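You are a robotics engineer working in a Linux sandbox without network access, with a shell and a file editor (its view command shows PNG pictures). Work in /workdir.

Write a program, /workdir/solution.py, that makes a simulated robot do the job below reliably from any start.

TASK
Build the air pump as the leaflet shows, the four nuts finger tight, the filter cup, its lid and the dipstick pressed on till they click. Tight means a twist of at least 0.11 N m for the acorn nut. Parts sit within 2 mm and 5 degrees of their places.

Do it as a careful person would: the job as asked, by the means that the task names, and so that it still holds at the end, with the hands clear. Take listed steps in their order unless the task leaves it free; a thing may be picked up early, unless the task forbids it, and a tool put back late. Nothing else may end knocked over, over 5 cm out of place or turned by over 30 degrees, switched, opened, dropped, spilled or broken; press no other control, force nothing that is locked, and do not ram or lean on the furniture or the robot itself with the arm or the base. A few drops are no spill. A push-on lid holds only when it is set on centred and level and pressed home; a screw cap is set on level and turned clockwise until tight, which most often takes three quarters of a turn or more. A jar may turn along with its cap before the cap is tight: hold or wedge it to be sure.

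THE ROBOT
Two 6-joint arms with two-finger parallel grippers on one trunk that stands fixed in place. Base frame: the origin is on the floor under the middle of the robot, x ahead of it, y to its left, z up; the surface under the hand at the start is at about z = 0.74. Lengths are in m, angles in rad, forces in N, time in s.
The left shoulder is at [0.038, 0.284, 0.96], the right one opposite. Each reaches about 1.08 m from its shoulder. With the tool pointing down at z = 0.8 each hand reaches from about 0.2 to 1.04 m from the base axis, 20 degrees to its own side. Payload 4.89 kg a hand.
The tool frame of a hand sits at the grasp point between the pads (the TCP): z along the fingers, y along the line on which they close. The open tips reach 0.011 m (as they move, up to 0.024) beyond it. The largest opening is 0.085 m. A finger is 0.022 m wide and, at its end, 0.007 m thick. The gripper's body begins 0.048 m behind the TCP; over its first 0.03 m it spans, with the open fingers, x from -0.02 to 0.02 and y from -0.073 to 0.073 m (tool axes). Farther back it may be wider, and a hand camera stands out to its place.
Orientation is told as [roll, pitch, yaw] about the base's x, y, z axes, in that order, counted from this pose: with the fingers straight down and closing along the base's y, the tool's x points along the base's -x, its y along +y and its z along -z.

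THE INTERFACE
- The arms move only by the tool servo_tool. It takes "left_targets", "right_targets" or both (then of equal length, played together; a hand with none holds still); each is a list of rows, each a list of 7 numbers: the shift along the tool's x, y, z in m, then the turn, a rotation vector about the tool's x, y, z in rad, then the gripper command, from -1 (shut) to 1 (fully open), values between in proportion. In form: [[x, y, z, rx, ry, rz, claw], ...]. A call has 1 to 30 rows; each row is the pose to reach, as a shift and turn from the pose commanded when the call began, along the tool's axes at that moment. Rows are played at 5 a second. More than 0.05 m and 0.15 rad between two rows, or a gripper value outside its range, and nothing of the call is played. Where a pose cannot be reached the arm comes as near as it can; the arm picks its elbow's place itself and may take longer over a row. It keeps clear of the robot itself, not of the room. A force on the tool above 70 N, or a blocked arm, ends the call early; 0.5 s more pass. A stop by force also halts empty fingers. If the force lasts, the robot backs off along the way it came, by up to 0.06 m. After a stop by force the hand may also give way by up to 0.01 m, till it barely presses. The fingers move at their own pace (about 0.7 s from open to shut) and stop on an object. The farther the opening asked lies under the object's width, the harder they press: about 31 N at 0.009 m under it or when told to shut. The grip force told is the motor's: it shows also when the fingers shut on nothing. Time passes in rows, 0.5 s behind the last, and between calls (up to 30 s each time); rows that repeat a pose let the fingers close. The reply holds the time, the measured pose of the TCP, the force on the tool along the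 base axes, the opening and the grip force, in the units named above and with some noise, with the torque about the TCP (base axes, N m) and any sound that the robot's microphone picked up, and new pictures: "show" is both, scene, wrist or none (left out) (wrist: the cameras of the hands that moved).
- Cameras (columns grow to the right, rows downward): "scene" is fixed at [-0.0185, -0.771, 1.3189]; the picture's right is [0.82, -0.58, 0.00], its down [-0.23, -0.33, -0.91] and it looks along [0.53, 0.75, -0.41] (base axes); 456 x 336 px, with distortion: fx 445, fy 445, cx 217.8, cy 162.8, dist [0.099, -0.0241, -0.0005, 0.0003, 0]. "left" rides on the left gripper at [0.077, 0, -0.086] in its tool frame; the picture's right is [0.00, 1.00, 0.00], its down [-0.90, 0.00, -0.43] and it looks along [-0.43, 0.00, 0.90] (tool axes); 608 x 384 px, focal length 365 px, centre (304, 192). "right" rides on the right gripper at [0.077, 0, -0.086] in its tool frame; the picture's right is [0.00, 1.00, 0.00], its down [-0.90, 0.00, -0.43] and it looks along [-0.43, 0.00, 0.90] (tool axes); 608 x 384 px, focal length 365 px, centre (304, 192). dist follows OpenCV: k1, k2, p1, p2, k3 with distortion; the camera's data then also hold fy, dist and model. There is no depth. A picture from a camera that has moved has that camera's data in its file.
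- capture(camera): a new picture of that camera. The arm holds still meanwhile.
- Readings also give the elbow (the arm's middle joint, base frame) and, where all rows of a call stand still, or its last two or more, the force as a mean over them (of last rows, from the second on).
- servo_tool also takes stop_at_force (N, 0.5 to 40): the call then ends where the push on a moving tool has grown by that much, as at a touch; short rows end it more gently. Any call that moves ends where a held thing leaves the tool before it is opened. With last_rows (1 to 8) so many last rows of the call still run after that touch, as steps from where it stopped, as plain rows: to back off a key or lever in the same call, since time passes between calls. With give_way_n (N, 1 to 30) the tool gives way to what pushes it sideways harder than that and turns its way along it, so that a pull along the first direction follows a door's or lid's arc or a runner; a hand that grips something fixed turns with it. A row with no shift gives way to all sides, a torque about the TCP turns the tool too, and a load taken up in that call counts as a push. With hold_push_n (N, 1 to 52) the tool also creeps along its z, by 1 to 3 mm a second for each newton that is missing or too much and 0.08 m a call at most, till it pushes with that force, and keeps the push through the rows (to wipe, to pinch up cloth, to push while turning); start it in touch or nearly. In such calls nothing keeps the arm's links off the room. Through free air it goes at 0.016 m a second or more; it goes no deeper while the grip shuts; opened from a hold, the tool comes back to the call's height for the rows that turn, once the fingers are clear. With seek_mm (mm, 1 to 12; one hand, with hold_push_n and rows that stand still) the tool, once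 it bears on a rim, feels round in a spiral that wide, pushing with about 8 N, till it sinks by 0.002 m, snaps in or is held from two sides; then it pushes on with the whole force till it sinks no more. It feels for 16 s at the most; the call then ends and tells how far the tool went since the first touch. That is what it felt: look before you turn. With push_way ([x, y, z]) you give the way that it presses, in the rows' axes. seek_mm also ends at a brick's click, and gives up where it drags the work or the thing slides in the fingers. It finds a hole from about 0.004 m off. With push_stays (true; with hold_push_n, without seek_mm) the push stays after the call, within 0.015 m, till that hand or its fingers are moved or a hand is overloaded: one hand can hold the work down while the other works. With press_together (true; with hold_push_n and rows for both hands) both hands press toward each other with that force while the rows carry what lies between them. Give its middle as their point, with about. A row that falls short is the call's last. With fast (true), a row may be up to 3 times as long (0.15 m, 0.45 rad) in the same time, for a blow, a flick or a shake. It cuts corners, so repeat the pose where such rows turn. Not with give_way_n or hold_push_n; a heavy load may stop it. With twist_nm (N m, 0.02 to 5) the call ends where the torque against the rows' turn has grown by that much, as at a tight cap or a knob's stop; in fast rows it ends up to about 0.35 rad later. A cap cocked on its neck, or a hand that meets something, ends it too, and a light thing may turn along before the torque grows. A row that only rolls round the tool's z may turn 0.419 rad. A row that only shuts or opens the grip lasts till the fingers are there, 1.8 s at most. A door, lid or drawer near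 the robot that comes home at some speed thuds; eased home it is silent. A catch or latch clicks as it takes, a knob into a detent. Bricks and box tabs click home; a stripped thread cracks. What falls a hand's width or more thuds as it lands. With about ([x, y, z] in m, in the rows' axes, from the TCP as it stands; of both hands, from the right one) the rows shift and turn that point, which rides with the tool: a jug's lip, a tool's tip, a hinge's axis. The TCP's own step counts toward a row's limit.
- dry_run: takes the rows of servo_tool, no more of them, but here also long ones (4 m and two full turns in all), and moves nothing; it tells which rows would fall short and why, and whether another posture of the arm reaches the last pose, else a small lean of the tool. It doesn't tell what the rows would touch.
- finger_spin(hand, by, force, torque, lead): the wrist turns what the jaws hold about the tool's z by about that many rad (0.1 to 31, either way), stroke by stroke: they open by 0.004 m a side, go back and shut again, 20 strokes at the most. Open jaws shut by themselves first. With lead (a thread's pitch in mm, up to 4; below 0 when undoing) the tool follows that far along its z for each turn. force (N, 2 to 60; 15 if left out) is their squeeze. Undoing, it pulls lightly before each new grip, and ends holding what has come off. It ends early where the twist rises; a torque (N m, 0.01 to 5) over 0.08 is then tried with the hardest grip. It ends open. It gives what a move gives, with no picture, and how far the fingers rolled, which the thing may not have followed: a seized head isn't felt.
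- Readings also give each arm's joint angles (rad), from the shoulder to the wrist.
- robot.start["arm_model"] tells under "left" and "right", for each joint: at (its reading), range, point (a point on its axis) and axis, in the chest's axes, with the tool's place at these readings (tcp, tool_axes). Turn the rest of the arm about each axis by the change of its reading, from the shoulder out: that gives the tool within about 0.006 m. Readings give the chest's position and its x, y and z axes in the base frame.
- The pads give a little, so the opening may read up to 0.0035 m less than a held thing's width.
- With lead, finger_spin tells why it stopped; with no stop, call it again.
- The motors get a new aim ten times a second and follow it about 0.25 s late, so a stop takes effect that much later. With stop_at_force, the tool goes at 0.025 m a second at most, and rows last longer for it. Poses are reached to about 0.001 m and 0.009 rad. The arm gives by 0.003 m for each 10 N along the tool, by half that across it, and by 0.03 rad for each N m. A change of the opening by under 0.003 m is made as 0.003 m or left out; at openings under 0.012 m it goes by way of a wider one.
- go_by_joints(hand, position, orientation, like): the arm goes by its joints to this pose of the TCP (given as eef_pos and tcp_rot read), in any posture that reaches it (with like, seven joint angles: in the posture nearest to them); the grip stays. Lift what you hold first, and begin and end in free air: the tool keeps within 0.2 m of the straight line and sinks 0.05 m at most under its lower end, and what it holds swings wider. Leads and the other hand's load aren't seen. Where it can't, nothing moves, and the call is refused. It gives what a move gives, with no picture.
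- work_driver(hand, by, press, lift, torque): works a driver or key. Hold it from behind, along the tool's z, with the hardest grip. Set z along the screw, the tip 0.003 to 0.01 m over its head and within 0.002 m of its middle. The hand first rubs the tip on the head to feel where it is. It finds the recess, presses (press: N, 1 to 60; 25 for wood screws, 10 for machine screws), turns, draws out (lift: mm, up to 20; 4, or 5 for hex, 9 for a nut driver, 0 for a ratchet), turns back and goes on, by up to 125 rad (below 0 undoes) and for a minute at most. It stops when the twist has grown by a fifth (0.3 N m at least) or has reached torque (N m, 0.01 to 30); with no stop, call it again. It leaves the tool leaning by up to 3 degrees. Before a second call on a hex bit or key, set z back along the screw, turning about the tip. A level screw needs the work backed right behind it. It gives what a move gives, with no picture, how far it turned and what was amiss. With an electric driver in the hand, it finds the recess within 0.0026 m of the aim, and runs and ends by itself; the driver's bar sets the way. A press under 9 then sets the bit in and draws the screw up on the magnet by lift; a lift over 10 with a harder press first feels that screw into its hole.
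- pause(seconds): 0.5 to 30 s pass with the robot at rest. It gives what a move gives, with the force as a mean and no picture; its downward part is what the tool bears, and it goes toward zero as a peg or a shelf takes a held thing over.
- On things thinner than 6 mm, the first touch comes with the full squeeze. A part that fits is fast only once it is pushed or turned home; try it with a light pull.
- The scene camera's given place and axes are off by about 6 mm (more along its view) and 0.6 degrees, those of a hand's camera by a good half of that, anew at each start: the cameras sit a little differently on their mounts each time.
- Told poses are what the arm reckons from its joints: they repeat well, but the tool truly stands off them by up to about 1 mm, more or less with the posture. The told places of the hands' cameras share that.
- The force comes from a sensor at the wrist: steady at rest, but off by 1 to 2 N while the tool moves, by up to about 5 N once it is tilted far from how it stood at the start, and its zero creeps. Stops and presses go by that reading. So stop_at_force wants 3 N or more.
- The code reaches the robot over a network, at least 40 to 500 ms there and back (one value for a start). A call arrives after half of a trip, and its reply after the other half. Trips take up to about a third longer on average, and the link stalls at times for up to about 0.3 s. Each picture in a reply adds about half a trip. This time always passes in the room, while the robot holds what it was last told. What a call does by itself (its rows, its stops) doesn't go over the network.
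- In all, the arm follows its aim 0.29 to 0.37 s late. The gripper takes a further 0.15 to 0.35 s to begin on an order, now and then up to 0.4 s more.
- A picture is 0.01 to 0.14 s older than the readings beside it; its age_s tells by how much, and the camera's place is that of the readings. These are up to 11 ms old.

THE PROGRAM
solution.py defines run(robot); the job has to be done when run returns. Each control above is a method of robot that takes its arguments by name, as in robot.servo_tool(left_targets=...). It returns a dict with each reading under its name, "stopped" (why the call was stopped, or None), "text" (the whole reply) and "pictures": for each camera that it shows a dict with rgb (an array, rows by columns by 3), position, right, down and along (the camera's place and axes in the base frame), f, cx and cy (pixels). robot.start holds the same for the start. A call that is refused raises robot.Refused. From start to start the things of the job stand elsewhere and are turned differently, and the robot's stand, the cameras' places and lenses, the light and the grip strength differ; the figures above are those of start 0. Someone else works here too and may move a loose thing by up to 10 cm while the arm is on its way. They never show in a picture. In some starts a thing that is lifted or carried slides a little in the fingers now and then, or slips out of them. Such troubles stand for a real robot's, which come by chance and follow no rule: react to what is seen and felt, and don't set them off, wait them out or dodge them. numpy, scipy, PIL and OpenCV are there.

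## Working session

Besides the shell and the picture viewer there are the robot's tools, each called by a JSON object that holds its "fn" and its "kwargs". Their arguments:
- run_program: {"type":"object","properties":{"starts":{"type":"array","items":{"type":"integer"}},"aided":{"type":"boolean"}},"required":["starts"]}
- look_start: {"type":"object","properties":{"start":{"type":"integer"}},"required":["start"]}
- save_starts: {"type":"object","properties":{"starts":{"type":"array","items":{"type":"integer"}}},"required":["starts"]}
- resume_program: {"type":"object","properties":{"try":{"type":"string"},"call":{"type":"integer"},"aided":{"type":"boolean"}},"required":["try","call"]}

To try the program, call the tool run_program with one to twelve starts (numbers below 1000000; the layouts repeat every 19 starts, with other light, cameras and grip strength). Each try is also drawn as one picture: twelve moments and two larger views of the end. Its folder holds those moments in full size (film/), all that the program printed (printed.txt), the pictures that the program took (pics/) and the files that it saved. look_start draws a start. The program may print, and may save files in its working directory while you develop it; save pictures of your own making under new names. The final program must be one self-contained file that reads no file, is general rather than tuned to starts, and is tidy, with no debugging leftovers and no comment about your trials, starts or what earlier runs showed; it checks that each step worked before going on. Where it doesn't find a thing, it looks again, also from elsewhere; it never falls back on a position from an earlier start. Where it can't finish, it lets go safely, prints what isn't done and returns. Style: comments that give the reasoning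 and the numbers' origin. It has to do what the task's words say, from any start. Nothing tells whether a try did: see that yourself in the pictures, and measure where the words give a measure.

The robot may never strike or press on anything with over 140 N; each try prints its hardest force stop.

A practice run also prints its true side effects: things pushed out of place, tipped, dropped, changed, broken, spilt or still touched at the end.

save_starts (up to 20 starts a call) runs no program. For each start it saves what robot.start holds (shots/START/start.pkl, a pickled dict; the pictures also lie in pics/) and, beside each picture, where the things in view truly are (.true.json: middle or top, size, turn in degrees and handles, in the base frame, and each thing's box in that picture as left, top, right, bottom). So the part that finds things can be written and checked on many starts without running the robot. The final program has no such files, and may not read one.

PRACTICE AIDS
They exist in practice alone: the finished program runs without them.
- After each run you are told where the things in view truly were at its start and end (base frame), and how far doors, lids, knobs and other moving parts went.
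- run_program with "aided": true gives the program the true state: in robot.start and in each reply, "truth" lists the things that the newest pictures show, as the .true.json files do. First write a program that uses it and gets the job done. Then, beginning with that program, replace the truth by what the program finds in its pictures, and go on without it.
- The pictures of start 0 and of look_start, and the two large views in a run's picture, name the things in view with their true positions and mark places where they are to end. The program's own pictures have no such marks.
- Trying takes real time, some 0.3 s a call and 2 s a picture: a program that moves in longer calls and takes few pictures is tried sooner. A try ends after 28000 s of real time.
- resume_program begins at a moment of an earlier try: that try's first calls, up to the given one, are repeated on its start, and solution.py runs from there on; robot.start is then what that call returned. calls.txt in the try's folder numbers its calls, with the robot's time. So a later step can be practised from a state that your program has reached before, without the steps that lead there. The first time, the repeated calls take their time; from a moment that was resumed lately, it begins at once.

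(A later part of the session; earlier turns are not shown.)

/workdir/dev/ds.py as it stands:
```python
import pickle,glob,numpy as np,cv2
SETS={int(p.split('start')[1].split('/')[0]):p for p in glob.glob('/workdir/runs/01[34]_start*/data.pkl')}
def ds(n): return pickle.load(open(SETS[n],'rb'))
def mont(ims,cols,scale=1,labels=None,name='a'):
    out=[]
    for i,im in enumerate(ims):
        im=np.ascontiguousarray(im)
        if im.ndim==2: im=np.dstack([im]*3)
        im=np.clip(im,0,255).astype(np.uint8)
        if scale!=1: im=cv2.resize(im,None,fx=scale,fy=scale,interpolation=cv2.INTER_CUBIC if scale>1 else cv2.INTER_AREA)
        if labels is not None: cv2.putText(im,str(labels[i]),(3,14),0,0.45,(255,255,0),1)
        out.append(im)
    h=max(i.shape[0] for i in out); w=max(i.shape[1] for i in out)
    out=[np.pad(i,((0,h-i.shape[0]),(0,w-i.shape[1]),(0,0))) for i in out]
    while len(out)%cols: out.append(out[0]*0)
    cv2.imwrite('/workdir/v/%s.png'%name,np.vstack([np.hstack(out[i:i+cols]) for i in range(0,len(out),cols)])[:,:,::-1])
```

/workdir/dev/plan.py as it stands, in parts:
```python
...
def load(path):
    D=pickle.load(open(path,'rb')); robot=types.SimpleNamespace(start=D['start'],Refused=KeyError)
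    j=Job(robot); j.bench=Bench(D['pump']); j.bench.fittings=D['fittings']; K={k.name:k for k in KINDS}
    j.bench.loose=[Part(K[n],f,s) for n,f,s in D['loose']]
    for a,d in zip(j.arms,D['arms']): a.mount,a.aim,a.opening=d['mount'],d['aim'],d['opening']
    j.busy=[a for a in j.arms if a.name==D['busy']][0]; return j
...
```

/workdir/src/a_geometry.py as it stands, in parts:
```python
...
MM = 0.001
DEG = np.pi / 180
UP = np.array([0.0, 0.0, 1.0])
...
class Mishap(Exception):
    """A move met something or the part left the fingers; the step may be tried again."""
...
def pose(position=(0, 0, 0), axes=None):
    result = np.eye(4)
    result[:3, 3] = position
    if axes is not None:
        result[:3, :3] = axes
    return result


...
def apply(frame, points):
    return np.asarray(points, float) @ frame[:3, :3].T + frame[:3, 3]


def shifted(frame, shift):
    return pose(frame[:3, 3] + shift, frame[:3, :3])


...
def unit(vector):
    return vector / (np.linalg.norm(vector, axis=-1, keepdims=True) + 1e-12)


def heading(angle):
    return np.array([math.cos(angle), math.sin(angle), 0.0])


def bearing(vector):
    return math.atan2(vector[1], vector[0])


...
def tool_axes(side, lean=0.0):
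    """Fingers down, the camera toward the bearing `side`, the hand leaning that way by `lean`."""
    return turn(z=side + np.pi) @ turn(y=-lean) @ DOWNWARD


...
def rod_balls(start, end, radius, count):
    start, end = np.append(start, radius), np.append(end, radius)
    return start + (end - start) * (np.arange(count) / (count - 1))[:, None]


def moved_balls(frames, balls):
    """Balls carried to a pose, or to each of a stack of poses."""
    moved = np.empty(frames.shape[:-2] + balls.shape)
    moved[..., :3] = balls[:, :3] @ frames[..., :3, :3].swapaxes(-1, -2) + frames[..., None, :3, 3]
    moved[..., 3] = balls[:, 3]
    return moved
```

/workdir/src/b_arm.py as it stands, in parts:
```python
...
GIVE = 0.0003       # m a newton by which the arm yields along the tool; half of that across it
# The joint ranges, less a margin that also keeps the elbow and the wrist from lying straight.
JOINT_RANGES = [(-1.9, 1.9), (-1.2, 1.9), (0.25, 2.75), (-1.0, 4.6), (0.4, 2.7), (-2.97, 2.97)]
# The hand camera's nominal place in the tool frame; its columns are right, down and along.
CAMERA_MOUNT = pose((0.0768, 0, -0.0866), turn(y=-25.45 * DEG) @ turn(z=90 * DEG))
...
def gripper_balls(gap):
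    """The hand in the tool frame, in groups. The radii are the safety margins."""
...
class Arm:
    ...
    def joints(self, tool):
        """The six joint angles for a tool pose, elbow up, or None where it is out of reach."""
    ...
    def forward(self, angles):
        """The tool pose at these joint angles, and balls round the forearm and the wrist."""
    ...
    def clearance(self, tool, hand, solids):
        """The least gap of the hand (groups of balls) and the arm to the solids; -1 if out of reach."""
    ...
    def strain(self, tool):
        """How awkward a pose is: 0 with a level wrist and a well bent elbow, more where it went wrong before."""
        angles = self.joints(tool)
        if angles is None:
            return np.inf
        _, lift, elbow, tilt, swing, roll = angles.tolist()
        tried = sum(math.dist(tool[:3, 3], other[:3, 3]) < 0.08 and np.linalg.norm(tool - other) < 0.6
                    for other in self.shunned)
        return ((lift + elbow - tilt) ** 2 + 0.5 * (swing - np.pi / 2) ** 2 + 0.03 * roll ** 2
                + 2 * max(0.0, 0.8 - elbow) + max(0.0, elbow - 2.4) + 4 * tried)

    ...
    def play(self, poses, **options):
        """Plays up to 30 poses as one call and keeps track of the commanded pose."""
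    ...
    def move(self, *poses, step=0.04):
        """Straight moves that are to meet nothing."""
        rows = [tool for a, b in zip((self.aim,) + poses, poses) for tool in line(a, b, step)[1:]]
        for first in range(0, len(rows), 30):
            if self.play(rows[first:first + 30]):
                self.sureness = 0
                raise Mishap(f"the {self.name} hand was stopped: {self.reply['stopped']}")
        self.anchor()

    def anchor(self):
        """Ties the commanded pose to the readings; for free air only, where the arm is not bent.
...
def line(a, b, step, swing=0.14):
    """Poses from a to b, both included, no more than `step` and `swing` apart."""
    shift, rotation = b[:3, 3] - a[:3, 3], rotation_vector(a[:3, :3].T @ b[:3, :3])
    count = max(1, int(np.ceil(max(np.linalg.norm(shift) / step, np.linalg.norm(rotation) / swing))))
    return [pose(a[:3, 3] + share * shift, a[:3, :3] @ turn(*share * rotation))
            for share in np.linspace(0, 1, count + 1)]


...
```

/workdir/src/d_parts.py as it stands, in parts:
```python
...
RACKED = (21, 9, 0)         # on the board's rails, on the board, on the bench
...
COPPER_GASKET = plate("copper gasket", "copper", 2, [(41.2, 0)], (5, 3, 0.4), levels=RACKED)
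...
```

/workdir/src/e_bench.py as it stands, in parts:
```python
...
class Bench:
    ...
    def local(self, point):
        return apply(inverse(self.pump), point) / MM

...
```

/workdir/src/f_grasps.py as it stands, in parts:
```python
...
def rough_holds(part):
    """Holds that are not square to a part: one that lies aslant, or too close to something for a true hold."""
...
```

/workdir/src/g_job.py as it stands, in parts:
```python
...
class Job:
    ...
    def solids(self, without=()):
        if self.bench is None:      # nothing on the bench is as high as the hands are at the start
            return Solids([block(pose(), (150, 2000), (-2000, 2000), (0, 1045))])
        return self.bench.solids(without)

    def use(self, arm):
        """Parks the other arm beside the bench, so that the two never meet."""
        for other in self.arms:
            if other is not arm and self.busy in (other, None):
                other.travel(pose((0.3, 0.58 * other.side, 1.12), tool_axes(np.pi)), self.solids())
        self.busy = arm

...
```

```bash
cd /workdir && cat dev/log.py dev/plan.py dev/env.py dev/build.py dev/reach.py dev/t19.py
```

```text
# ---- development harness ----
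import pickle, time, traceback, gzip
_log=open('log.txt','w',buffering=1); _J=[None]; _pics=[]; _truth={}
np.set_printoptions(precision=1,suppress=True,linewidth=200)
def _t():
    j=_J[0]; return max(a.reply['time_s'] for a in j.arms) if j else 0
def L(*a): print('%7.1f'%_t(),*a,file=_log)
def _loc(p):
    b=_J[0].bench; return b.local(p) if b else np.array(p)*1000
def _fr(f):
    if f is None: return 'None'
    return '%s yaw%.0f tilt%.1f'%(_loc(f[:3,3]),bearing(f[:3,0])/DEG,angle_between(f[:3,2],UP)/DEG)
def _tl(f): return '%s side%.0f lean%.0f'%(_loc(f[:3,3]),bearing(f[:3,0])/DEG,angle_between(f[:3,2],-UP)/DEG)
def _true(kind,frame,reply=None):
    T=[t for t in (reply or _J[0].busy.reply).get('truth') or [] if kind.name in t['name']]
    if not T: return 'truth -'
    c=apply(frame,(kind.shape.corners.min(0)+kind.shape.corners.max(0))/2)
    t=min(T,key=lambda t:np.linalg.norm(c-t['centre'])); return 'err%s tilt%s'%((c-t['centre'])*1000,t['tilt'])
def _wrap(owner,name,after=None,before=None):
    f=owner[name] if isinstance(owner,dict) else getattr(owner,name)
    def g(*a,**k):
        if before: before(*a,**k)
        t=time.process_time()
        try: r=f(*a,**k)
        except Exception as e:
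            L('  !',name,type(e).__name__,e); raise
        if after:
            s=after(r,*a,**k)
            if s is not None: L(name,s,'[%.1fs]'%(time.process_time()-t) if time.process_time()-t>1 else '')
        return r
    if isinstance(owner,dict): owner[name]=g
    else: setattr(owner,name,g)
def _note(r,arm,reply):
    if (reply.get('stopped') and 'changed by' not in str(reply['stopped'])) or reply.get('heard') or 'fingers rolled' in reply:
        return '%s stopped=%s heard=%s rolled=%s at %s gap %.1f'%(arm.name,reply.get('stopped'),reply.get('heard'),reply.get('fingers rolled'),_loc(arm.measured[:3,3]),arm.gap*1000)
_wrap(Arm,'note',_note)
def _play(r,arm,poses,**o):
    if 'hold_push_n' in o:
        said=[l for l in arm.reply['text'].split('\n') if not l.startswith(('left_','right_','chest','time_s','truth'))]
        return '%s F%s at %s %s'%({k:v for k,v in o.items() if k!='push_way'},np.array(arm.reading('ft_force')),_loc(arm.measured[:3,3]),' | '.join(said)[:300])
_wrap(Arm,'play',_play)
def _pic(v,arm):
    import inspect
    tag=[f.function for f in inspect.stack(0) if f.function in ('look_in_hand','take','seen_on','fetch','find','survey','find_pump')][0]
    j=_J[0]; v.number=len(_pics); p=dict(arm.reply['pictures'][arm.name])
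    _pics.append(dict(tag=tag,hand=arm.name,pic=p,position=arm.measured[:3,3],gap=arm.gap,mount=arm.mount,truth=arm.reply.get('truth'),t=_t(),seat=getattr(j,'_seat',None),
        held=None if not j.held else (j.held.kind.name,j.hold.tool,j.hold.rough),pump=j.bench.pump if j.bench else None))
_wrap(Arm,'picture',_pic)
_wrap(Arm,'feel',lambda r,arm,s,f,**k:'%s by %.1f -> %s F%s'%(r,np.linalg.norm(s)*1000,_loc(arm.measured[:3,3]),np.array(arm.reading('ft_force'))))
_wrap(Arm,'grip',lambda r,arm,o:'ask %.1f gap %.1f force %.0f'%(o*1000,arm.gap*1000,arm.reading('gripper_force')))
_wrap(Arm,'settle',lambda r,arm,g,**k:'left %s'%((g[:3,3]-arm.measured[:3,3])*1000))
_wrap(Arm,'ease',lambda r,arm:'F%s at %s'%(np.array(arm.reading('mean force'))-arm.unloaded,_loc(arm.measured[:3,3])))
_wrap(Job,'find_pump',lambda r,j:_fr(r))
def _dump(j):
    b=j.bench
    return dict(pump=b.pump,fittings=b.fittings,loose=[(p.kind.name,p.frame,p.score) for p in b.loose],built=[(p.kind.name,p.frame) for p in b.built],
                arms=[dict(mount=a.mount,offset=a.offset,aim=a.aim,opening=a.opening) for a in j.arms],busy=j.busy and j.busy.name)
def _survey(r,j):
    pickle.dump(dict(_dump(j),start={k:v for k,v in j.robot.start.items() if k!='pictures'}),open('bench.pkl','wb'))
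    return 'pump %s yaw %.2f offsets %s found %d missing %s weak %s'%(j.bench.pump[:3,3]*1000,bearing(j.bench.pump[:3,0])/DEG,[a.offset*1000 for a in j.arms],len(j.bench.loose),
        [k.name for k in KINDS if sum(p.kind is k for p in j.bench.loose)<k.count],[(p.kind.name,round(p.score,2)) for p in j.bench.loose if p.score<.6])
_wrap(Job,'survey',_survey)
def _begin(j,seat):
    j._seat=(seat.kind.name,seat.frame); L('=====',seat.kind.name,'calls',_calls[0]); _states.append(dict(_dump(j),call=_calls[0],name=seat.kind.name)); pickle.dump(_states,open('states.pkl','wb'))
    if seat.kind.name==STOP_AT: raise Failed('stop')
_states=[]; _calls=[0]
_wrap(Job,'install',None,_begin)
def _choose(r,j,parts,seat):
    t,p,s=r
    if not t: return 'NONE '+_fr(p.frame)
    return '%s %s straight=%s cost %.1f open %.0f pick %s place %s'%(t.arm.name,'rough'*t.hold.rough,s,t.cost,t.opening*1000,_tl(p.frame@t.hold.tool),_tl(t.goal@t.hold.tool))
_wrap(Job,'choose',_choose)
_wrap(Job,'update',lambda r,j,p,v:'#%d %s score %.2f %s'%(v[-1].number,_fr(p.frame),p.score,_true(p.kind,p.frame)))
def _inf(r,kind,frame,view):
    d=inverse(view.tool)@r@inverse(inverse(view.tool)@frame); w=kind.waist*MM*UP
    return '#%d moved(tool) %s rot %s support %.2f (was %.2f) %s'%(view.number,(apply(r,w)-apply(frame,w))@view.tool[:3,:3]*1000,rotation_vector(d[:3,:3])/DEG,view.support(kind.shape,r),view.support(kind.shape,frame),_true(kind,r))
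_wrap(globals(),'in_fingers',_inf)
_wrap(Job,'lower',lambda r,j,seat,goal:'%s lacking %.1f goal over seat %.1f'%(r,((j.busy.measured@inverse(j.hold.tool))[2,3]-goal[2,3])*1000,(goal[2,3]-seat.frame[2,3])*1000))
_wrap(Job,'screw_on',lambda r,j,seat:str(r))
_wrap(Job,'tamp',lambda r,j,seat:str(r))
_wrap(Job,'put_down',lambda r,j,g:_fr(j.bench.loose[-1].frame))
_wrap(Job,'find',lambda r,j,k:None); _wrap(Job,'recover',lambda r,j:'ok')
_wrap(Job,'seen_on',lambda r,j,seat:'#%d %s seat:%s'%(len(_pics)-1,r and 'off %s tilt %.1f'%((r.frame[:3,3]-seat.frame[:3,3])*1000,angle_between(r.frame[:3,2],UP)/DEG),_true(seat.kind,seat.frame)))
_init=Job.__init__
def _init2(self,robot): _init(self,robot); _J[0]=self
Job.__init__=_init2
class _Counted:
    def __init__(s,r): s._r=r
    def __getattr__(s,n):
        f=getattr(s._r,n)
        if n in ('servo_tool','finger_spin','pause','capture','go_by_joints'):
            def g(*a,**k): _calls[0]+=1; return f(*a,**k)
            return g
        return f
_run=run
STOP_AT=None
def run(robot):
    try: _run(_Counted(robot))
    except Exception: L(traceback.format_exc()); print(traceback.format_exc()[-600:])
    L('end, cpu %.0f calls %d pics %d'%(time.process_time(),_calls[0],len(_pics)))
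    pickle.dump(_pics,open('pics.pkl','wb'))
"""kinematic dry run of the whole job on a saved bench"""
from env import *
import types
def load(path):
    D=pickle.load(open(path,'rb')); robot=types.SimpleNamespace(start=D['start'],Refused=KeyError)
    j=Job(robot); j.bench=Bench(D['pump']); j.bench.fittings=D['fittings']; K={k.name:k for k in KINDS}
    j.bench.loose=[Part(K[n],f,s) for n,f,s in D['loose']]
    for a,d in zip(j.arms,D['arms']): a.mount,a.aim,a.opening=d['mount'],d['aim'],d['opening']
    j.busy=[a for a in j.arms if a.name==D['busy']][0]; return j
J=[None]; TIME=[0]
def play(self,poses,**o):
    self.aim=poses[-1]; TIME[0]+=.2*len(poses)+.9
    assert all(self.joints(p) is not None for p in poses), 'unreachable'
    return False
Arm.play=play; Arm.measured=property(lambda s:getattr(s,'aim',np.eye(4))); Arm.gap=property(lambda s:getattr(s,'fake',.085))
def grip(s,o): s.fake=o+.01 if o<s.opening else o; s.opening=min(o,OPEN)
Arm.grip=grip; Arm.force=lambda s:np.zeros(3)
Arm.picture=lambda s:types.SimpleNamespace(mask_fingers=lambda:None,eye=(s.aim@s.mount)[:3,3])
Job.update=lambda *a:None; Job.look_in_hand=lambda s:None
def seen_on(s,seat):
    assert s.glance(apply(seat.frame,seat.kind.height*UP),0.17,tilt=30); return Part(seat.kind,seat.frame)
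Job.seen_on=seen_on
def lower(s,seat,goal): s.busy.play([goal@s.hold.tool]); s.busy.sounds.append('snap'); return True
Job.lower=lower
def screw_on(s,seat): s.held=s.busy.load=None; s.busy.opening=.022; s.busy.move(shifted(s.busy.aim,.025*UP)); return True
Job.screw_on=screw_on
def feel(s,shift,f): s.play([shifted(s.aim,shift*(0.55 if abs(shift[2]+.02)<1e-9 else 1))]); return False
Arm.feel=feel
_c=Job.choose; N=[0]
def choose(s,parts,seat):
    t0=time.time(); r=t,p,st=_c(s,parts,seat); N[0]+=1
    tl=lambda f:'side%4.0f lean%3.0f'%(bearing(f[:3,0])/DEG,angle_between(f[:3,2],-UP)/DEG)
    if not t: print('  NONE',p.kind.name,s.bench.local(p.waist).round())
    elif N[0]%2==0 and (VERBOSE or t.cost>4 or (not st and not (p.kind is NUT and p.lying and t.goal[2,2]>.9))): print('  %-15s %s %-5s %s cost %.1f open %2.0f pick %s %s place %s %s %.1fs'%(p.kind.name,'seat ' if st else 'bench',t.arm.name,'rough'*t.hold.rough,t.cost,t.opening/MM,s.bench.local(p.waist).round(),tl(p.frame@t.hold.tool),'+%.0f'%((t.goal[2,3]-seat.frame[2,3])/MM) if st else s.bench.local(t.goal[:3,3]).round(),tl(t.goal@t.hold.tool),time.time()-t0),flush=True)
    return r
Job.choose=choose
def find(s,kind):
    p=[p for p in s.bench.loose if p.kind is kind]
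    if not p: raise Failed('missing '+kind.name)
    return p
Job.find=find
_tr=Arm.travel
def travel(s,goal,solids):
    try: _tr(s,goal,solids)
    except Mishap:
        hand=gripper_balls(s.opening)+([] if s.load is None else [s.load]); print('  NOWAY',s.name,s.aim[:3,3],goal[:3,3],s.joints(s.aim),s.joints(goal))
        for t in (s.aim,goal): print('   ',[round(solids.clearance(moved_balls(t,g))/MM,1) for g in hand],s.clearance(t,[],solids)/MM,'up',[round(s.clearance(shifted(t,h*UP),hand,solids)/MM,1) for h in (0,.01,.02,.04,.08,.13,.2,.3)],'back',[round(s.clearance(backed(t,h),hand,solids)/MM,1) for h in (.01,.02,.04,.08,.13,.2,.3)])
        raise
Arm.travel=travel
VERBOSE='-v' in sys.argv
if __name__=='__main__':
    for path in sys.argv[1:]:
        if path=='-v': continue
        j=load(glob.glob('/workdir/runs/%s/bench.pkl'%path)[0]); t=time.time(); print(path,j.bench.pump[:2,3]); TIME[0]=N[0]=0
        try: j.build(); j.withdraw()
        except Failed as e: print('  FAILED',e)
        print('  cpu %.0f sim %.0f'%(time.time()-t,TIME[0]))
import sys,glob,time,pickle; sys.path.insert(0,'/workdir/dev')
from ds import *
for _p in sorted(glob.glob('/workdir/src/*.py')): exec(compile(open(_p).read(),_p,'exec'))
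np.set_printoptions(precision=2,suppress=True,linewidth=160)
def overlay(view,items,scale=3,box=None,raw=None):
    im=np.clip(view.rgb if raw is None else raw,0,255).astype(np.uint8)
    px=[view.pixels(s.edges(view,f,2.5)[0]) for s,f in items]
    if box is None:
        a=np.vstack(px); lo=np.maximum(a.min(0)-10,0).astype(int); hi=np.minimum(a.max(0)+10,(608,384)).astype(int)
    elif box=='all': lo,hi=np.array([0,0]),np.array([608,384])
    else:
        c=np.vstack(px).mean(0); lo=np.clip(c-box/2,0,(608-box,384-box)).astype(int); hi=lo+box
    im=cv2.resize(im[lo[1]:hi[1],lo[0]:hi[0]],None,fx=scale,fy=scale,interpolation=cv2.INTER_CUBIC)
    for p in px:
        for u,v in (p-lo+0.5)*scale-0.5: cv2.circle(im,(int(round(u*8)),int(round(v*8))),8,(255,0,255),-1,cv2.LINE_AA,3)
    return im
def score(shape,sights,sig=1.0):
    a=b=0
    for v,f in sights:
        _,_,off,dis=v.match(shape,f,max(sig,1.0),3.0); a+=(dis*np.exp(-.5*(off/sig)**2)).sum(); b+=len(off)
    return a/b
def tune(build,par,sights,step,sig,keys=None):
    for k in keys or list(par):
        s=lambda d: score(build({**par,k:par[k]+d}),sights,sig)
        a,b,c=s(-step),s(0),s(step)
        d=np.clip(0.5*(c-a)/max(2*b-a-c,1e-9),-1.5,1.5)*step
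        par[k]=round(par[k]+d,2)
    return par
def views(n,pred=lambda d:True):
    cal=pickle.load(open('/workdir/dev/cal.pkl','rb')); D=ds(n); out=[]
    for d in D['data']:
        if pred(d) and (n,d['hand']) in cal:
            f,m=cal[n,d['hand']]; v=HandView(d['pic'],d['tool'][:3,3],d['gap'],m).mask_fingers(); v.hand=d['hand']; v.raw=d['pic']['rgb']; v.d=d; v.pump=f; v.n=n; v.off=f[:3,3]-D['origin']; out.append(v)
    return out
def crop(v,p,r,size=200):
    c=v.pixels(p); k=v.focal/np.linalg.norm(np.array(p)-v.eye)*r
    M=np.array([[2*k/size,0,c[0]-k],[0,2*k/size,c[1]-k]]); return cv2.warpAffine(v.raw,M,(size,size),flags=cv2.INTER_CUBIC|cv2.WARP_INVERSE_MAP)
import glob,sys
def source(extra=()):
    parts=[open(p).read().strip('\n') for p in sorted(glob.glob('/workdir/src/*.py'))+list(extra)]
    return '\n\n\n'.join(parts)+'\n'
if __name__=='__main__':
    open('/workdir/solution.py','w').write(source(['/workdir/dev/'+a+'.py' for a in sys.argv[1:]]))
import pickle
def run(robot):
    job=Job(robot); arm=job.arms[1]; job.use(arm); S=job.solids()
    arm.travel(pose((0.55,-0.15,1.1),DOWNWARD),S)
    rng=np.random.default_rng(1); out=[]
    while len(out)<420:
        far=len(out)<200
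        goal=pose(rng.uniform((.2,0.05 if far else -.6,.76),(.6 if far else .9,.52 if far else .3,1.1)),tool_axes(rng.uniform(0,7),rng.uniform(-1,1)*(0.5 if far else 1.05)))
        empty=Solids([block(pose(),(150,2000),(-2000,2000),(0,740))])
        if arm.clearance(goal,gripper_balls(.03),empty)<0.005: continue
        a,b=arm.joints(arm.aim),arm.joints(goal)
        poses=[arm.forward(q)[0] for q in np.linspace(a,b,13)[1:]]; back=inverse(arm.aim)
        rows=[[*map(float,(back@t)[:3,3]),*map(float,rotation_vector((back@t)[:3,:3])),1.0] for t in poses]
        try: r=robot.dry_run(right_targets=rows); r={k:v for k,v in r.items() if k not in ('pictures','truth')}
        except robot.Refused as e: r={'text':'REFUSED '+str(e)}
        out.append((goal,b,r))
    pickle.dump((out,{k:v for k,v in arm.reply.items() if k!='pictures'}),open('reach.pkl','wb'))
from env import *
import re,collections
out,rep=pickle.load(open('/workdir/runs/017_start4/reach.pkl','rb'))
print(rep['left_joint angles'],rep['left_elbow'],list(out[0][2]))
C=collections.defaultdict(list)
for g,q,r in out: C[re.sub(r'[-\d.]+','#',re.sub(r'(row [^;]*;? ?)(?=.*row )','',r['text']))[:260]].append((g,q,r))
for k,v in sorted(C.items(),key=lambda kv:-len(kv[1]))[:8]: print(len(v),v[0][2]['text'][-420:].replace('\n',' | '))
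```

```bash
cd /workdir/dev && cat > t20.py <<'E'
from env import *
import re,collections
out,rep=pickle.load(open('/workdir/runs/017_start4/reach.pkl','rb'))
print(rep['right_joint angles'],rep['left_joint angles'])
for key in ('joint 6','other arm','body'):
    S=[(g,q,r) for g,q,r in out if key in r['text']]
    print(key,len(S))
    for g,q,r in S[:14]: print('  ',q,g[:3,3],r['text'][-230:].replace('\n',' | '))
E
python3 t20.py | cut -c1-330
```

```text
[0.262, 0.126, 0.0, 1.546, 1.67, 1.573, 0.262] [-1.072, -0.585, 0.0, 2.035, 1.452, 1.571, -1.07]
joint 6 53
   [ 0.79  0.54  1.61  2.32  1.73 -2.41] [0.48 0.13 0.89] right hand would fall short: row 12 (row 12: joint 6 at its end (1 is at the shoulder); short by 0.006 m and 0.785 rad; another posture of the arm reaches the last pose)
   [ 1.06  0.77  1.42  2.43  1.66 -2.78] [0.34 0.31 0.83] right hand would fall short: row 10, 11, 12 (row 10: joint 6 at its end (1 is at the shoulder); short by 0.01 m and 0.908 rad; another posture of the arm reaches the last pose)
   [ 1.14  0.71  1.42  2.12  1.57 -2.93] [0.23 0.28 0.83] right hand would fall short: row 10, 11, 12 (row 10: joint 6 at its end (1 is at the shoulder); short by 0.009 m and 0.82 rad; no clear posture reaches the last pose from here)
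   [ 0.74  0.26  1.94  2.4   1.62 -2.92] [0.4  0.06 0.93] right hand would fall short: row 11, 12 (row 11: joint 6 at its end (1 is at the shoulder); short by 0.003 m and 0.541 rad; another posture of the arm reaches the last pose)
   [ 0.94  0.85  1.33  2.5   1.94 -2.32] [0.5  0.26 0.83] right hand would fall short: row 12 (row 12: joint 6 at its end (1 is at the shoulder); short by 0.008 m and 0.838 rad; another posture of the arm reaches the last pose)
   [ 0.82  0.73  1.61  2.62  1.72 -2.67] [0.49 0.18 0.81] right hand would fall short: row 11, 12 (row 11: joint 6 at its end (1 is at the shoulder); short by 0.006 m and 0.75 rad; another posture of the arm reaches the last pose)
   [ 1.02  0.91  0.8   1.32  1.32 -2.59] [0.28 0.3  0.91] right hand would fall short: row 11, 12 (row 11: joint 6 at its end (1 is at the shoulder); short by 0.01 m and 0.925 rad; no clear posture reaches the last pose from here)
   [ 1.28  0.97  0.69  2.02  1.74 -2.71] [0.23 0.49 0.97] right hand would fall short: row 10, 11, 12 (row 10: joint 6 at its end (1 is at the shoulder); short by 0.014 m and 0.96 rad; no clear posture reaches the last pose from here)
   [ 0.88  0.46  2.    2.33  1.51 -2.73] [0.27 0.06 0.78] right hand would fall short: row 11, 12 (row 11: joint 6 at its end (1 is at the shoulder); short by 0.006 m and 0.75 rad; another posture of the arm reaches the last pose)
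   [ 0.75  0.65  1.13  2.11  1.67 -2.87] [0.58 0.21 1.02] right hand would fall short: row 11, 12 (row 11: joint 6 at its end (1 is at the shoulder); short by 0.004 m and 0.593 rad; another posture of the arm reaches the last pose)
   [ 0.99  0.15  1.56  1.78  1.68 -2.18] [0.28 0.11 1.09] right hand would fall short: row 12 (row 12: joint 6 at its end (1 is at the shoulder); short by 0.007 m and 0.995 rad; another posture of the arm reaches the last pose)
   [ 1.02  0.89  0.95  1.93  1.61 -2.76] [0.39 0.35 0.89] right hand would fall short: row 10, 11, 12 (row 10: joint 6 at its end (1 is at the shoulder); short by 0.009 m and 0.942 rad; another posture of the arm reaches the last pose)
   [ 0.68  0.55  1.46  2.39  1.73 -2.76] [0.59 0.13 0.97] right hand would fall short: row 12 (row 12: joint 6 at its end (1 is at the shoulder); short by 0.003 m and 0.436 rad; another posture of the arm reaches the last pose)
   [ 1.12  0.8   0.87  1.47  1.53 -2.95] [0.25 0.31 0.96] right hand would fall short: row 10, 11, 12 (row 10: joint 6 at its end (1 is at the shoulder); short by 0.008 m and 0.82 rad; no clear posture reaches the last pose from here)
other arm 47
   [1.13 0.54 1.08 1.65 1.66 1.32] [0.26 0.28 1.06] ould fall short: row 11, 12 (row 11: the arm would meet the other arm; short by 0.003 m and 0.0 rad; no clear posture reaches the last pose from here; it does with the tool turned by [-0.14, 0.209, -0.017] rad about the base axes)
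   [ 1.1   0.7   0.84  1.55  1.19 -1.55] [0.21 0.37 1.07] right hand would fall short: row 12 (row 12: the arm would meet the other arm; short by 0.045 m and 0.157 rad; no clear posture reaches the last pose from here)
   [1.18 1.08 0.78 1.88 1.39 1.69] [0.23 0.44 0.82] right hand would fall short: row 11, 12 (row 11: the arm would meet the other arm; short by 0.054 m and 0.035 rad; no clear posture reaches the last pose from here)
   [ 1.09  0.55  1.49  1.99  1.59 -0.42] [0.25 0.23 0.9 ]  would fall short: row 12 (row 12: the arm would meet the other arm; short by 0.009 m and 0.017 rad; no clear posture reaches the last pose from here; it does with the tool turned by [0.017, 0.262, -0.017] rad about the base axes)
   [ 1.07  0.14  1.55  1.61  1.71 -1.05] [0.22 0.09 1.09] d would fall short: row 12 (row 12: the arm would meet the other arm; short by 0.014 m and 0.07 rad; no clear posture reaches the last pose from here; it does with the tool turned by [-0.14, 0.227, -0.035] rad about the base axes)
   [ 1.11  0.57  1.55  2.14  1.65 -1.87] [0.25 0.23 0.88]  would fall short: row 12 (row 12: the arm would meet the other arm; short by 0.022 m and 0.105 rad; no clear posture reaches the last pose from here; it does with the tool turned by [0.262, -0.035, 0.017] rad about the base axes)
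   [1.05 0.74 1.03 1.71 1.52 0.7 ] [0.31 0.31 0.95] hand would fall short: row 12 (row 12: the arm would meet the other arm; short by 0.003 m and 0.0 rad; no clear posture reaches the last pose from here; it does with the tool turned by [-0.087, 0.244, 0.0] rad about the base axes)
   [ 1.28  0.89  1.41  2.6   1.87 -2.38] [0.22 0.35 0.78] right hand would fall short: row 10, 11, 12 (row 10: the arm would meet the other arm; short by 0.011 m and 0.052 rad; no clear posture reaches the last pose from here)
   [1.13 0.87 1.14 2.01 1.57 2.57] [0.27 0.34 0.83] right hand would fall short: row 12 (row 12: the arm would meet the other arm; short by 0.062 m and 0.105 rad; no clear posture reaches the last pose from here)
   [1.08 0.98 0.73 1.86 1.41 2.32] [0.32 0.43 0.92] d would fall short: row 12 (row 12: the arm would meet the other arm; short by 0.006 m and 0.017 rad; no clear posture reaches the last pose from here; it does with the tool turned by [0.122, 0.227, 0.035] rad about the base axes)
   [1.14 1.14 0.7  2.09 1.66 0.34] [0.35 0.46 0.83] nd would fall short: row 12 (row 12: the arm would meet the other arm; short by 0.041 m and 0.035 rad; no clear posture reaches the last pose from here; it does with the tool turned by [0.175, 0.175, 0.07] rad about the base axes)
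   [1.06 0.75 1.01 1.54 1.38 0.71] [0.25 0.3  0.94] right hand would fall short: row 12 (row 12: the arm would meet the other arm; short by 0.04 m and 0.035 rad; no clear posture reaches the last pose from here)
   [1.16 1.1  0.66 2.08 1.87 0.73] [0.37 0.46 0.89] d would fall short: row 12 (row 12: the arm would meet the other arm; short by 0.031 m and 0.017 rad; no clear posture reaches the last pose from here; it does with the tool turned by [0.436, 0.175, 0.227] rad about the base axes)
   [ 1.17  1.    0.62  1.57  1.7  -1.2 ] [0.29 0.39 0.92] right hand would fall short: row 12 (row 12: the arm would meet the other arm; short by 0.046 m and 0.14 rad; no clear posture reaches the last pose from here)
body 1
   [1.06 0.77 1.96 3.35 1.33 2.82] [0.22 0.26 0.78] ould fall short: row 12 (row 12: the arm would meet the robot's body; short by 0.015 m and 0.052 rad; no clear posture reaches the last pose from here; it does with the tool turned by [0.017, 0.209, 0.157] rad about the base axes)
```

```bash
cd /workdir/dev && cat > t21.py <<'E'
from plan import *
out,rep=pickle.load(open('/workdir/runs/017_start4/reach.pkl','rb'))
j=load('/workdir/runs/016_start4/bench.pkl'); L,R=j.arms
m=j.robot.start['arm_model']['left']; print(np.array(m['point']),np.array(m['axis']),m['at'],m['range'],L.shoulder)
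def chain(arm,q):
    tool,balls=arm.forward(q); sh=apply(arm.mirror,arm.shoulder)
    across=apply(arm.mirror,heading(q[0]+np.pi/2))
    return dict(base=rod_balls(sh-.16*UP,sh+.05*UP,.06,5)[:,:3],upper=rod_balls(sh-.137*across,balls[0,:3]-.137*across,.06,9)[:,:3],upper2=rod_balls(sh+.137*across,balls[0,:3]+.137*across,.06,9)[:,:3],fore=balls[:8,:3],wrist=balls[8:,:3],hand=apply(tool,[(0,0,-z) for z in (0,.06,.12,.18,.24)]))
ql=np.array(rep['left_joint angles'])[[0,1,3,4,5,6]]; A=chain(L,ql); print('elbow',A['fore'][0],rep['left_elbow'],A['upper'][-1],A['upper2'][-1])
rows=[]
for g,q,r in out:
    if 'joint 6' in r['text']: continue
    B=chain(R,q); d={(a,b):np.linalg.norm(A[a][:,None]-B[b],axis=2).min() for a in A for b in B if 'upper2' not in (a,b)}
    k=min(d,key=d.get); rows.append((d[k],k,'other arm' in r['text'],q[0]))
rows.sort(key=lambda r:r[0])
for r in rows[:90:2]: print('%.3f'%r[0],*r[1:3],'%.2f'%r[3])
E
python3 t21.py | cut -c1-200
```

```text
[[0.06 0.42 0.  ]
 [0.03 0.28 0.  ]
 [0.03 0.28 0.  ]
 [0.07 0.41 0.42]
 [0.45 0.34 0.36]
 [0.43 0.21 0.36]
 [0.53 0.19 0.26]] [[ 0.    0.   -1.  ]
 [ 0.19  0.98  0.  ]
 [ 0.    0.    0.  ]
 [ 0.19  0.98  0.  ]
 [-0.19 -0.98  0.  ]
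 [ 0.98 -0.19  0.  ]
 [-0.    0.    1.  ]] [0.18989, 0.03089, 0.0, 1.69821, 1.73014, 1.5701, 0.19042] [[-2.96706, 2.96706], [-1.65806, 1.95477], [0.0, 0.0], [0.03491, 2.86234], [-1.15192, 4.76475], [-2.96706, 2.96706], [-
elbow [-0.05  0.21  1.31] [-0.0461, 0.2109, 1.315] [-0.17  0.28  1.31] [0.07 0.15 1.31]
0.101 ('wrist', 'wrist') False 1.15
0.136 ('wrist', 'wrist') False 1.17
0.141 ('wrist', 'wrist') True 1.15
0.146 ('base', 'hand') True 1.25
0.151 ('hand', 'wrist') True 1.13
0.154 ('hand', 'hand') False 1.08
0.160 ('hand', 'hand') True 1.16
0.160 ('hand', 'wrist') True 1.20
0.167 ('base', 'hand') True 1.18
0.171 ('wrist', 'wrist') True 1.10
0.173 ('base', 'hand') True 1.20
0.183 ('base', 'hand') True 1.06
0.188 ('hand', 'hand') True 1.08
0.201 ('fore', 'wrist') True 1.19
0.204 ('hand', 'wrist') True 1.08
0.206 ('base', 'hand') True 1.17
0.215 ('wrist', 'wrist') True 1.11
0.217 ('hand', 'wrist') False 1.04
0.223 ('wrist', 'wrist') False 1.07
0.225 ('base', 'hand') True 1.13
0.226 ('wrist', 'wrist') True 1.11
0.228 ('base', 'hand') True 1.06
0.231 ('wrist', 'wrist') True 1.13
0.235 ('hand', 'wrist') False 1.04
0.240 ('hand', 'hand') False 0.95
0.242 ('wrist', 'wrist') False 0.97
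0.242 ('base', 'hand') True 1.13
0.244 ('fore', 'wrist') True 1.15
0.249 ('wrist', 'wrist') True 1.05
0.254 ('base', 'wrist') True 1.21
0.257 ('hand', 'hand') False 0.95
0.259 ('base', 'hand') True 1.06
0.262 ('base', 'hand') True 1.11
0.264 ('hand', 'wrist') False 0.98
0.267 ('fore', 'wrist') True 1.07
0.273 ('fore', 'wrist') True 1.12
0.274 ('base', 'hand') False 1.01
0.274 ('base', 'wrist') False 1.07
0.280 ('hand', 'wrist') False 0.95
0.285 ('hand', 'hand') False 0.93
0.296 ('hand', 'wrist') False 0.92
0.299 ('hand', 'hand') False 0.89
0.301 ('hand', 'wrist') False 0.92
0.304 ('base', 'hand') False 0.97
0.311 ('hand', 'wrist') False 0.90
```

View /workdir/start0/pics/000_scene.png

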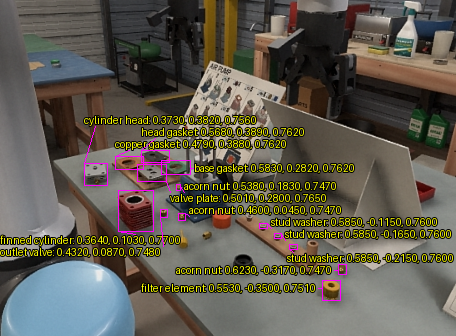

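```bash
cd /workdir/dev && cat > t21.py <<'E'
from plan import *
out,rep=pickle.load(open('/workdir/runs/017_start4/reach.pkl','rb'))
j=load('/workdir/runs/016_start4/bench.pkl'); L,R=j.arms
def chain(arm,q):
    tool,balls=arm.forward(q); sh=apply(arm.mirror,arm.shoulder)
    across=apply(arm.mirror,heading(q[0]+np.pi/2))
    return dict(base=rod_balls(sh-.16*UP,sh+.05*UP,.06,5)[:,:3],sh=rod_balls(sh,sh+.19*across,.06,5)[:,:3],upper=rod_balls(sh+.137*across,balls[0,:3]+.137*across,.06,9)[:,:3],el=rod_balls(balls[0,:3],balls[0,:3]+.19*across,.06,5)[:,:3],fore=balls[:8,:3],wrist=balls[8:,:3],hand=apply(tool,[(0,0,-z) for z in (0,.06,.12,.18,.24)]+[(.08,0,-.1)]))
ql=np.array(rep['left_joint angles'])[[0,1,3,4,5,6]]; A=chain(L,ql)
rows=[]
def gap(A,B):
    d={(a,b):np.linalg.norm(A[a][:,None]-B[b],axis=2).min() for a in A for b in B}
    k=min(d,key=d.get); return d[k],k
for g,q,r in out:
    if 'joint 6' in r['text']: continue
    rows.append((*gap(A,chain(R,q)),'other arm' in r['text'],q[0]))
rows.sort(key=lambda r:r[0])
for r in rows[:84:3]: print('%.3f'%r[0],*r[1:3],'%.2f'%r[3])
print('max true',max(r[0] for r in rows if r[2]),'min pan',min(r[3] for r in rows if r[2]))
for park in [(0.3,.58,1.12),(0.35,.7,1.12),(0.45,.7,1.12),(0.45,.6,1.15),(0.55,.7,1.15),(0.4,.8,1.12),(0.2,.85,1.12),(0.06,.9,1.12)]:
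    q=L.joints(pose(park,tool_axes(np.pi))); A=chain(L,q); G=[(gap(A,chain(R,qq))[0],qq[0]) for g,qq,r in out]
    print(park,q,sum(g<.2 for g,_ in G),min([p for g,p in G if g<.2],default=9))
E
python3 t21.py | cut -c1-200
```

```text
0.009 ('sh', 'hand') True 1.06
0.021 ('upper', 'hand') True 1.24
0.039 ('upper', 'hand') True 1.28
0.043 ('sh', 'hand') True 1.06
0.049 ('sh', 'hand') True 1.13
0.055 ('upper', 'wrist') True 1.20
0.058 ('upper', 'wrist') True 1.23
0.061 ('sh', 'hand') True 1.17
0.065 ('upper', 'wrist') True 1.18
0.069 ('upper', 'hand') True 1.13
0.078 ('el', 'wrist') True 1.11
0.079 ('sh', 'hand') False 1.06
0.085 ('sh', 'hand') True 1.13
0.088 ('sh', 'hand') False 1.06
0.091 ('hand', 'hand') False 1.08
0.094 ('sh', 'hand') True 1.17
0.101 ('upper', 'wrist') True 1.19
0.102 ('sh', 'hand') False 1.07
0.105 ('sh', 'hand') False 1.04
0.111 ('sh', 'hand') False 1.02
0.114 ('sh', 'hand') False 1.07
0.126 ('upper', 'wrist') True 1.21
0.128 ('upper', 'hand') False 0.91
0.129 ('sh', 'hand') False 1.00
0.134 ('el', 'wrist') False 0.99
0.144 ('upper', 'hand') False 0.96
0.161 ('el', 'wrist') False 0.98
0.165 ('el', 'wrist') False 0.92
max true 0.13288742302853587 min pan 1.04897803034463
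(0.3, 0.58, 1.12) [-1.07 -0.58  2.03  1.45  1.57 -1.07] 137 0.7040484283294564
(0.35, 0.7, 1.12) [-1.11 -0.27  1.86  1.59  1.57 -1.11] 118 0.7040484283294564
(0.45, 0.7, 1.12) [-0.91 -0.07  1.7   1.63  1.57 -0.91] 121 0.7040484283294564
(0.45, 0.6, 1.15) [-0.75 -0.2   1.73  1.53  1.57 -0.75] 118 0.7040484283294564
(0.55, 0.7, 1.15) [-0.76  0.13  1.41  1.54  1.57 -0.76] 119 0.7040484283294564
(0.4, 0.8, 1.12) [-1.11  0.    1.63  1.63  1.57 -1.11] 114 0.7040484283294564
(0.2, 0.85, 1.12) [-1.56 -0.14  1.76  1.62  1.57 -1.56] 93 0.8848893205058889
(0.06, 0.9, 1.12) [-1.85 -0.07  1.7   1.63  1.57 -1.85] 72 0.9175441325461571
```

```bash
cd /workdir && python3 - <<'E'
import re
p='src/b_arm.py'; s=open(p).read()
s=s.replace("""# The joint ranges, less a margin that also keeps the elbow and the wrist from lying straight.
JOINT_RANGES = [(-1.9, 1.9),""","""# The joint ranges, less a margin that also keeps the elbow and the wrist from lying straight.
# Swung inward by more than 1 rad, an arm would come near the other one's shoulder.
JOINT_RANGES = [(-1.9, 0.97),""")
s=s.replace("""        _, lift, elbow, tilt, swing, roll = angles.tolist()""","""        pan, lift, elbow, tilt, swing, roll = angles.tolist()""")
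s=s.replace("""                + 2 * max(0.0, 0.8 - elbow) + max(0.0, elbow - 2.4) + 4 * tried)""","""                + 2 * max(0.0, 0.8 - elbow, pan - 0.7) + max(0.0, elbow - 2.4) + 4 * tried)""")
s=s.replace("""        for first in range(0, len(rows), 30):
            if self.play(rows[first:first + 30]):
                self.sureness = 0
                raise Mishap(f"the {self.name} hand was stopped: {self.reply['stopped']}")
        self.anchor()
""","""        # Twenty rows turn by less than half a turn, past which a rotation vector would flip.
        for first in range(0, len(rows), 20):
            if self.play(rows[first:first + 20]):
                self.sureness = 0
                raise Mishap(f"the {self.name} hand was stopped: {self.reply['stopped']}")
        arrived = len(line(self.aim, self.measured, 0.01, 0.06)) == 2
        self.anchor()
        if not arrived:
            raise Mishap(f"the {self.name} hand fell short")
""")
open(p,'w').write(s)
p='src/g_job.py'; s=open(p).read()
s=s.replace("pose((0.3, 0.58 * other.side, 1.12), tool_axes(np.pi))","pose((0.35, 0.7 * other.side, 1.12), tool_axes(np.pi))")
open(p,'w').write(s)
E
cd dev && cat > t22.py <<'E'
from plan import *
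j=load('/workdir/runs/016_start6/bench.pkl')
p=[p for p in j.bench.loose if p.kind is COPPER_GASKET][0]
print(j.bench.local(p.frame[:3,3]),p.frame[:3,:3],p.aslant)
S=j.bench.solids([p])
for h in rough_holds(p):
    t=p.frame@h.tool; print(h.width,j.bench.local(t[:3,3]),[[round(S.clearance(moved_balls(t,g))/MM,1) for g in gripper_balls(o)] for o in (h.width,h.width+.006,h.width+.012)],[a.strain(t) for a in j.arms])
    goal = shifted(p.frame, -22 * MM * unit(p.frame[:3, 2] * (1, 1, 0)) + 9 * MM * UP); t=goal@h.tool
    print('  place',[[round(S.clearance(moved_balls(t,g))/MM,1) for g in gripper_balls(o)] for o in (h.width,h.width+.007)])
for q in j.bench.loose:
    if q.kind.levels is RACKED: print(q.kind.name,j.bench.local(q.frame[:3,3]),bearing(q.frame[:3,0])/DEG)
E
python3 t22.py | cut -c1-250; grep -n -i "copper" ../runs/016_start6/log.txt | head; ls ../runs/016_start6
```

```text
[-37.14 303.72  19.52] [[ 0.93  0.05  0.38]
 [-0.06  1.    0.01]
 [-0.37 -0.03  0.93]] True
0.05452204654563303 [-36.76 303.73  28.48] [[np.float64(-1.1), np.float64(24.3), np.float64(30.0)], [np.float64(0.2), np.float64(25.6), np.float64(30.0)], [np.float64(1.7), np.float64(27.2), np.float64(30.0)]] [0.08863208509998052, 0.7928944064703836
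  place [[np.float64(7.9), np.float64(30.0), np.float64(30.0)], [np.float64(9.4), np.float64(30.0), np.float64(30.0)]]
0.05452204654563304 [-36.76 303.73  28.48] [[np.float64(-1.1), np.float64(24.3), np.float64(30.0)], [np.float64(0.2), np.float64(25.6), np.float64(30.0)], [np.float64(1.7), np.float64(27.2), np.float64(30.0)]] [0.06072695476188399, 0.6246649974183154
  place [[np.float64(7.9), np.float64(30.0), np.float64(30.0)], [np.float64(9.4), np.float64(30.0), np.float64(30.0)]]
base gasket [ 39.19 197.28  21.05] 0.02111662154934754
copper gasket [-37.14 303.72  19.52] -3.573015941216539
head gasket [ 39.02 312.26  21.06] -0.1886794847150648
valve plate [-53.56 191.27  20.43] 173.06451576040075
32:  205.5 ===== copper gasket calls 74
36:  217.5   ! install Failed there is no way to grip the copper gasket where it lies
bench.pkl
calls.txt
film
film.png
log.txt
pics
pics.pkl
printed.txt
solution.py
states.pkl
```

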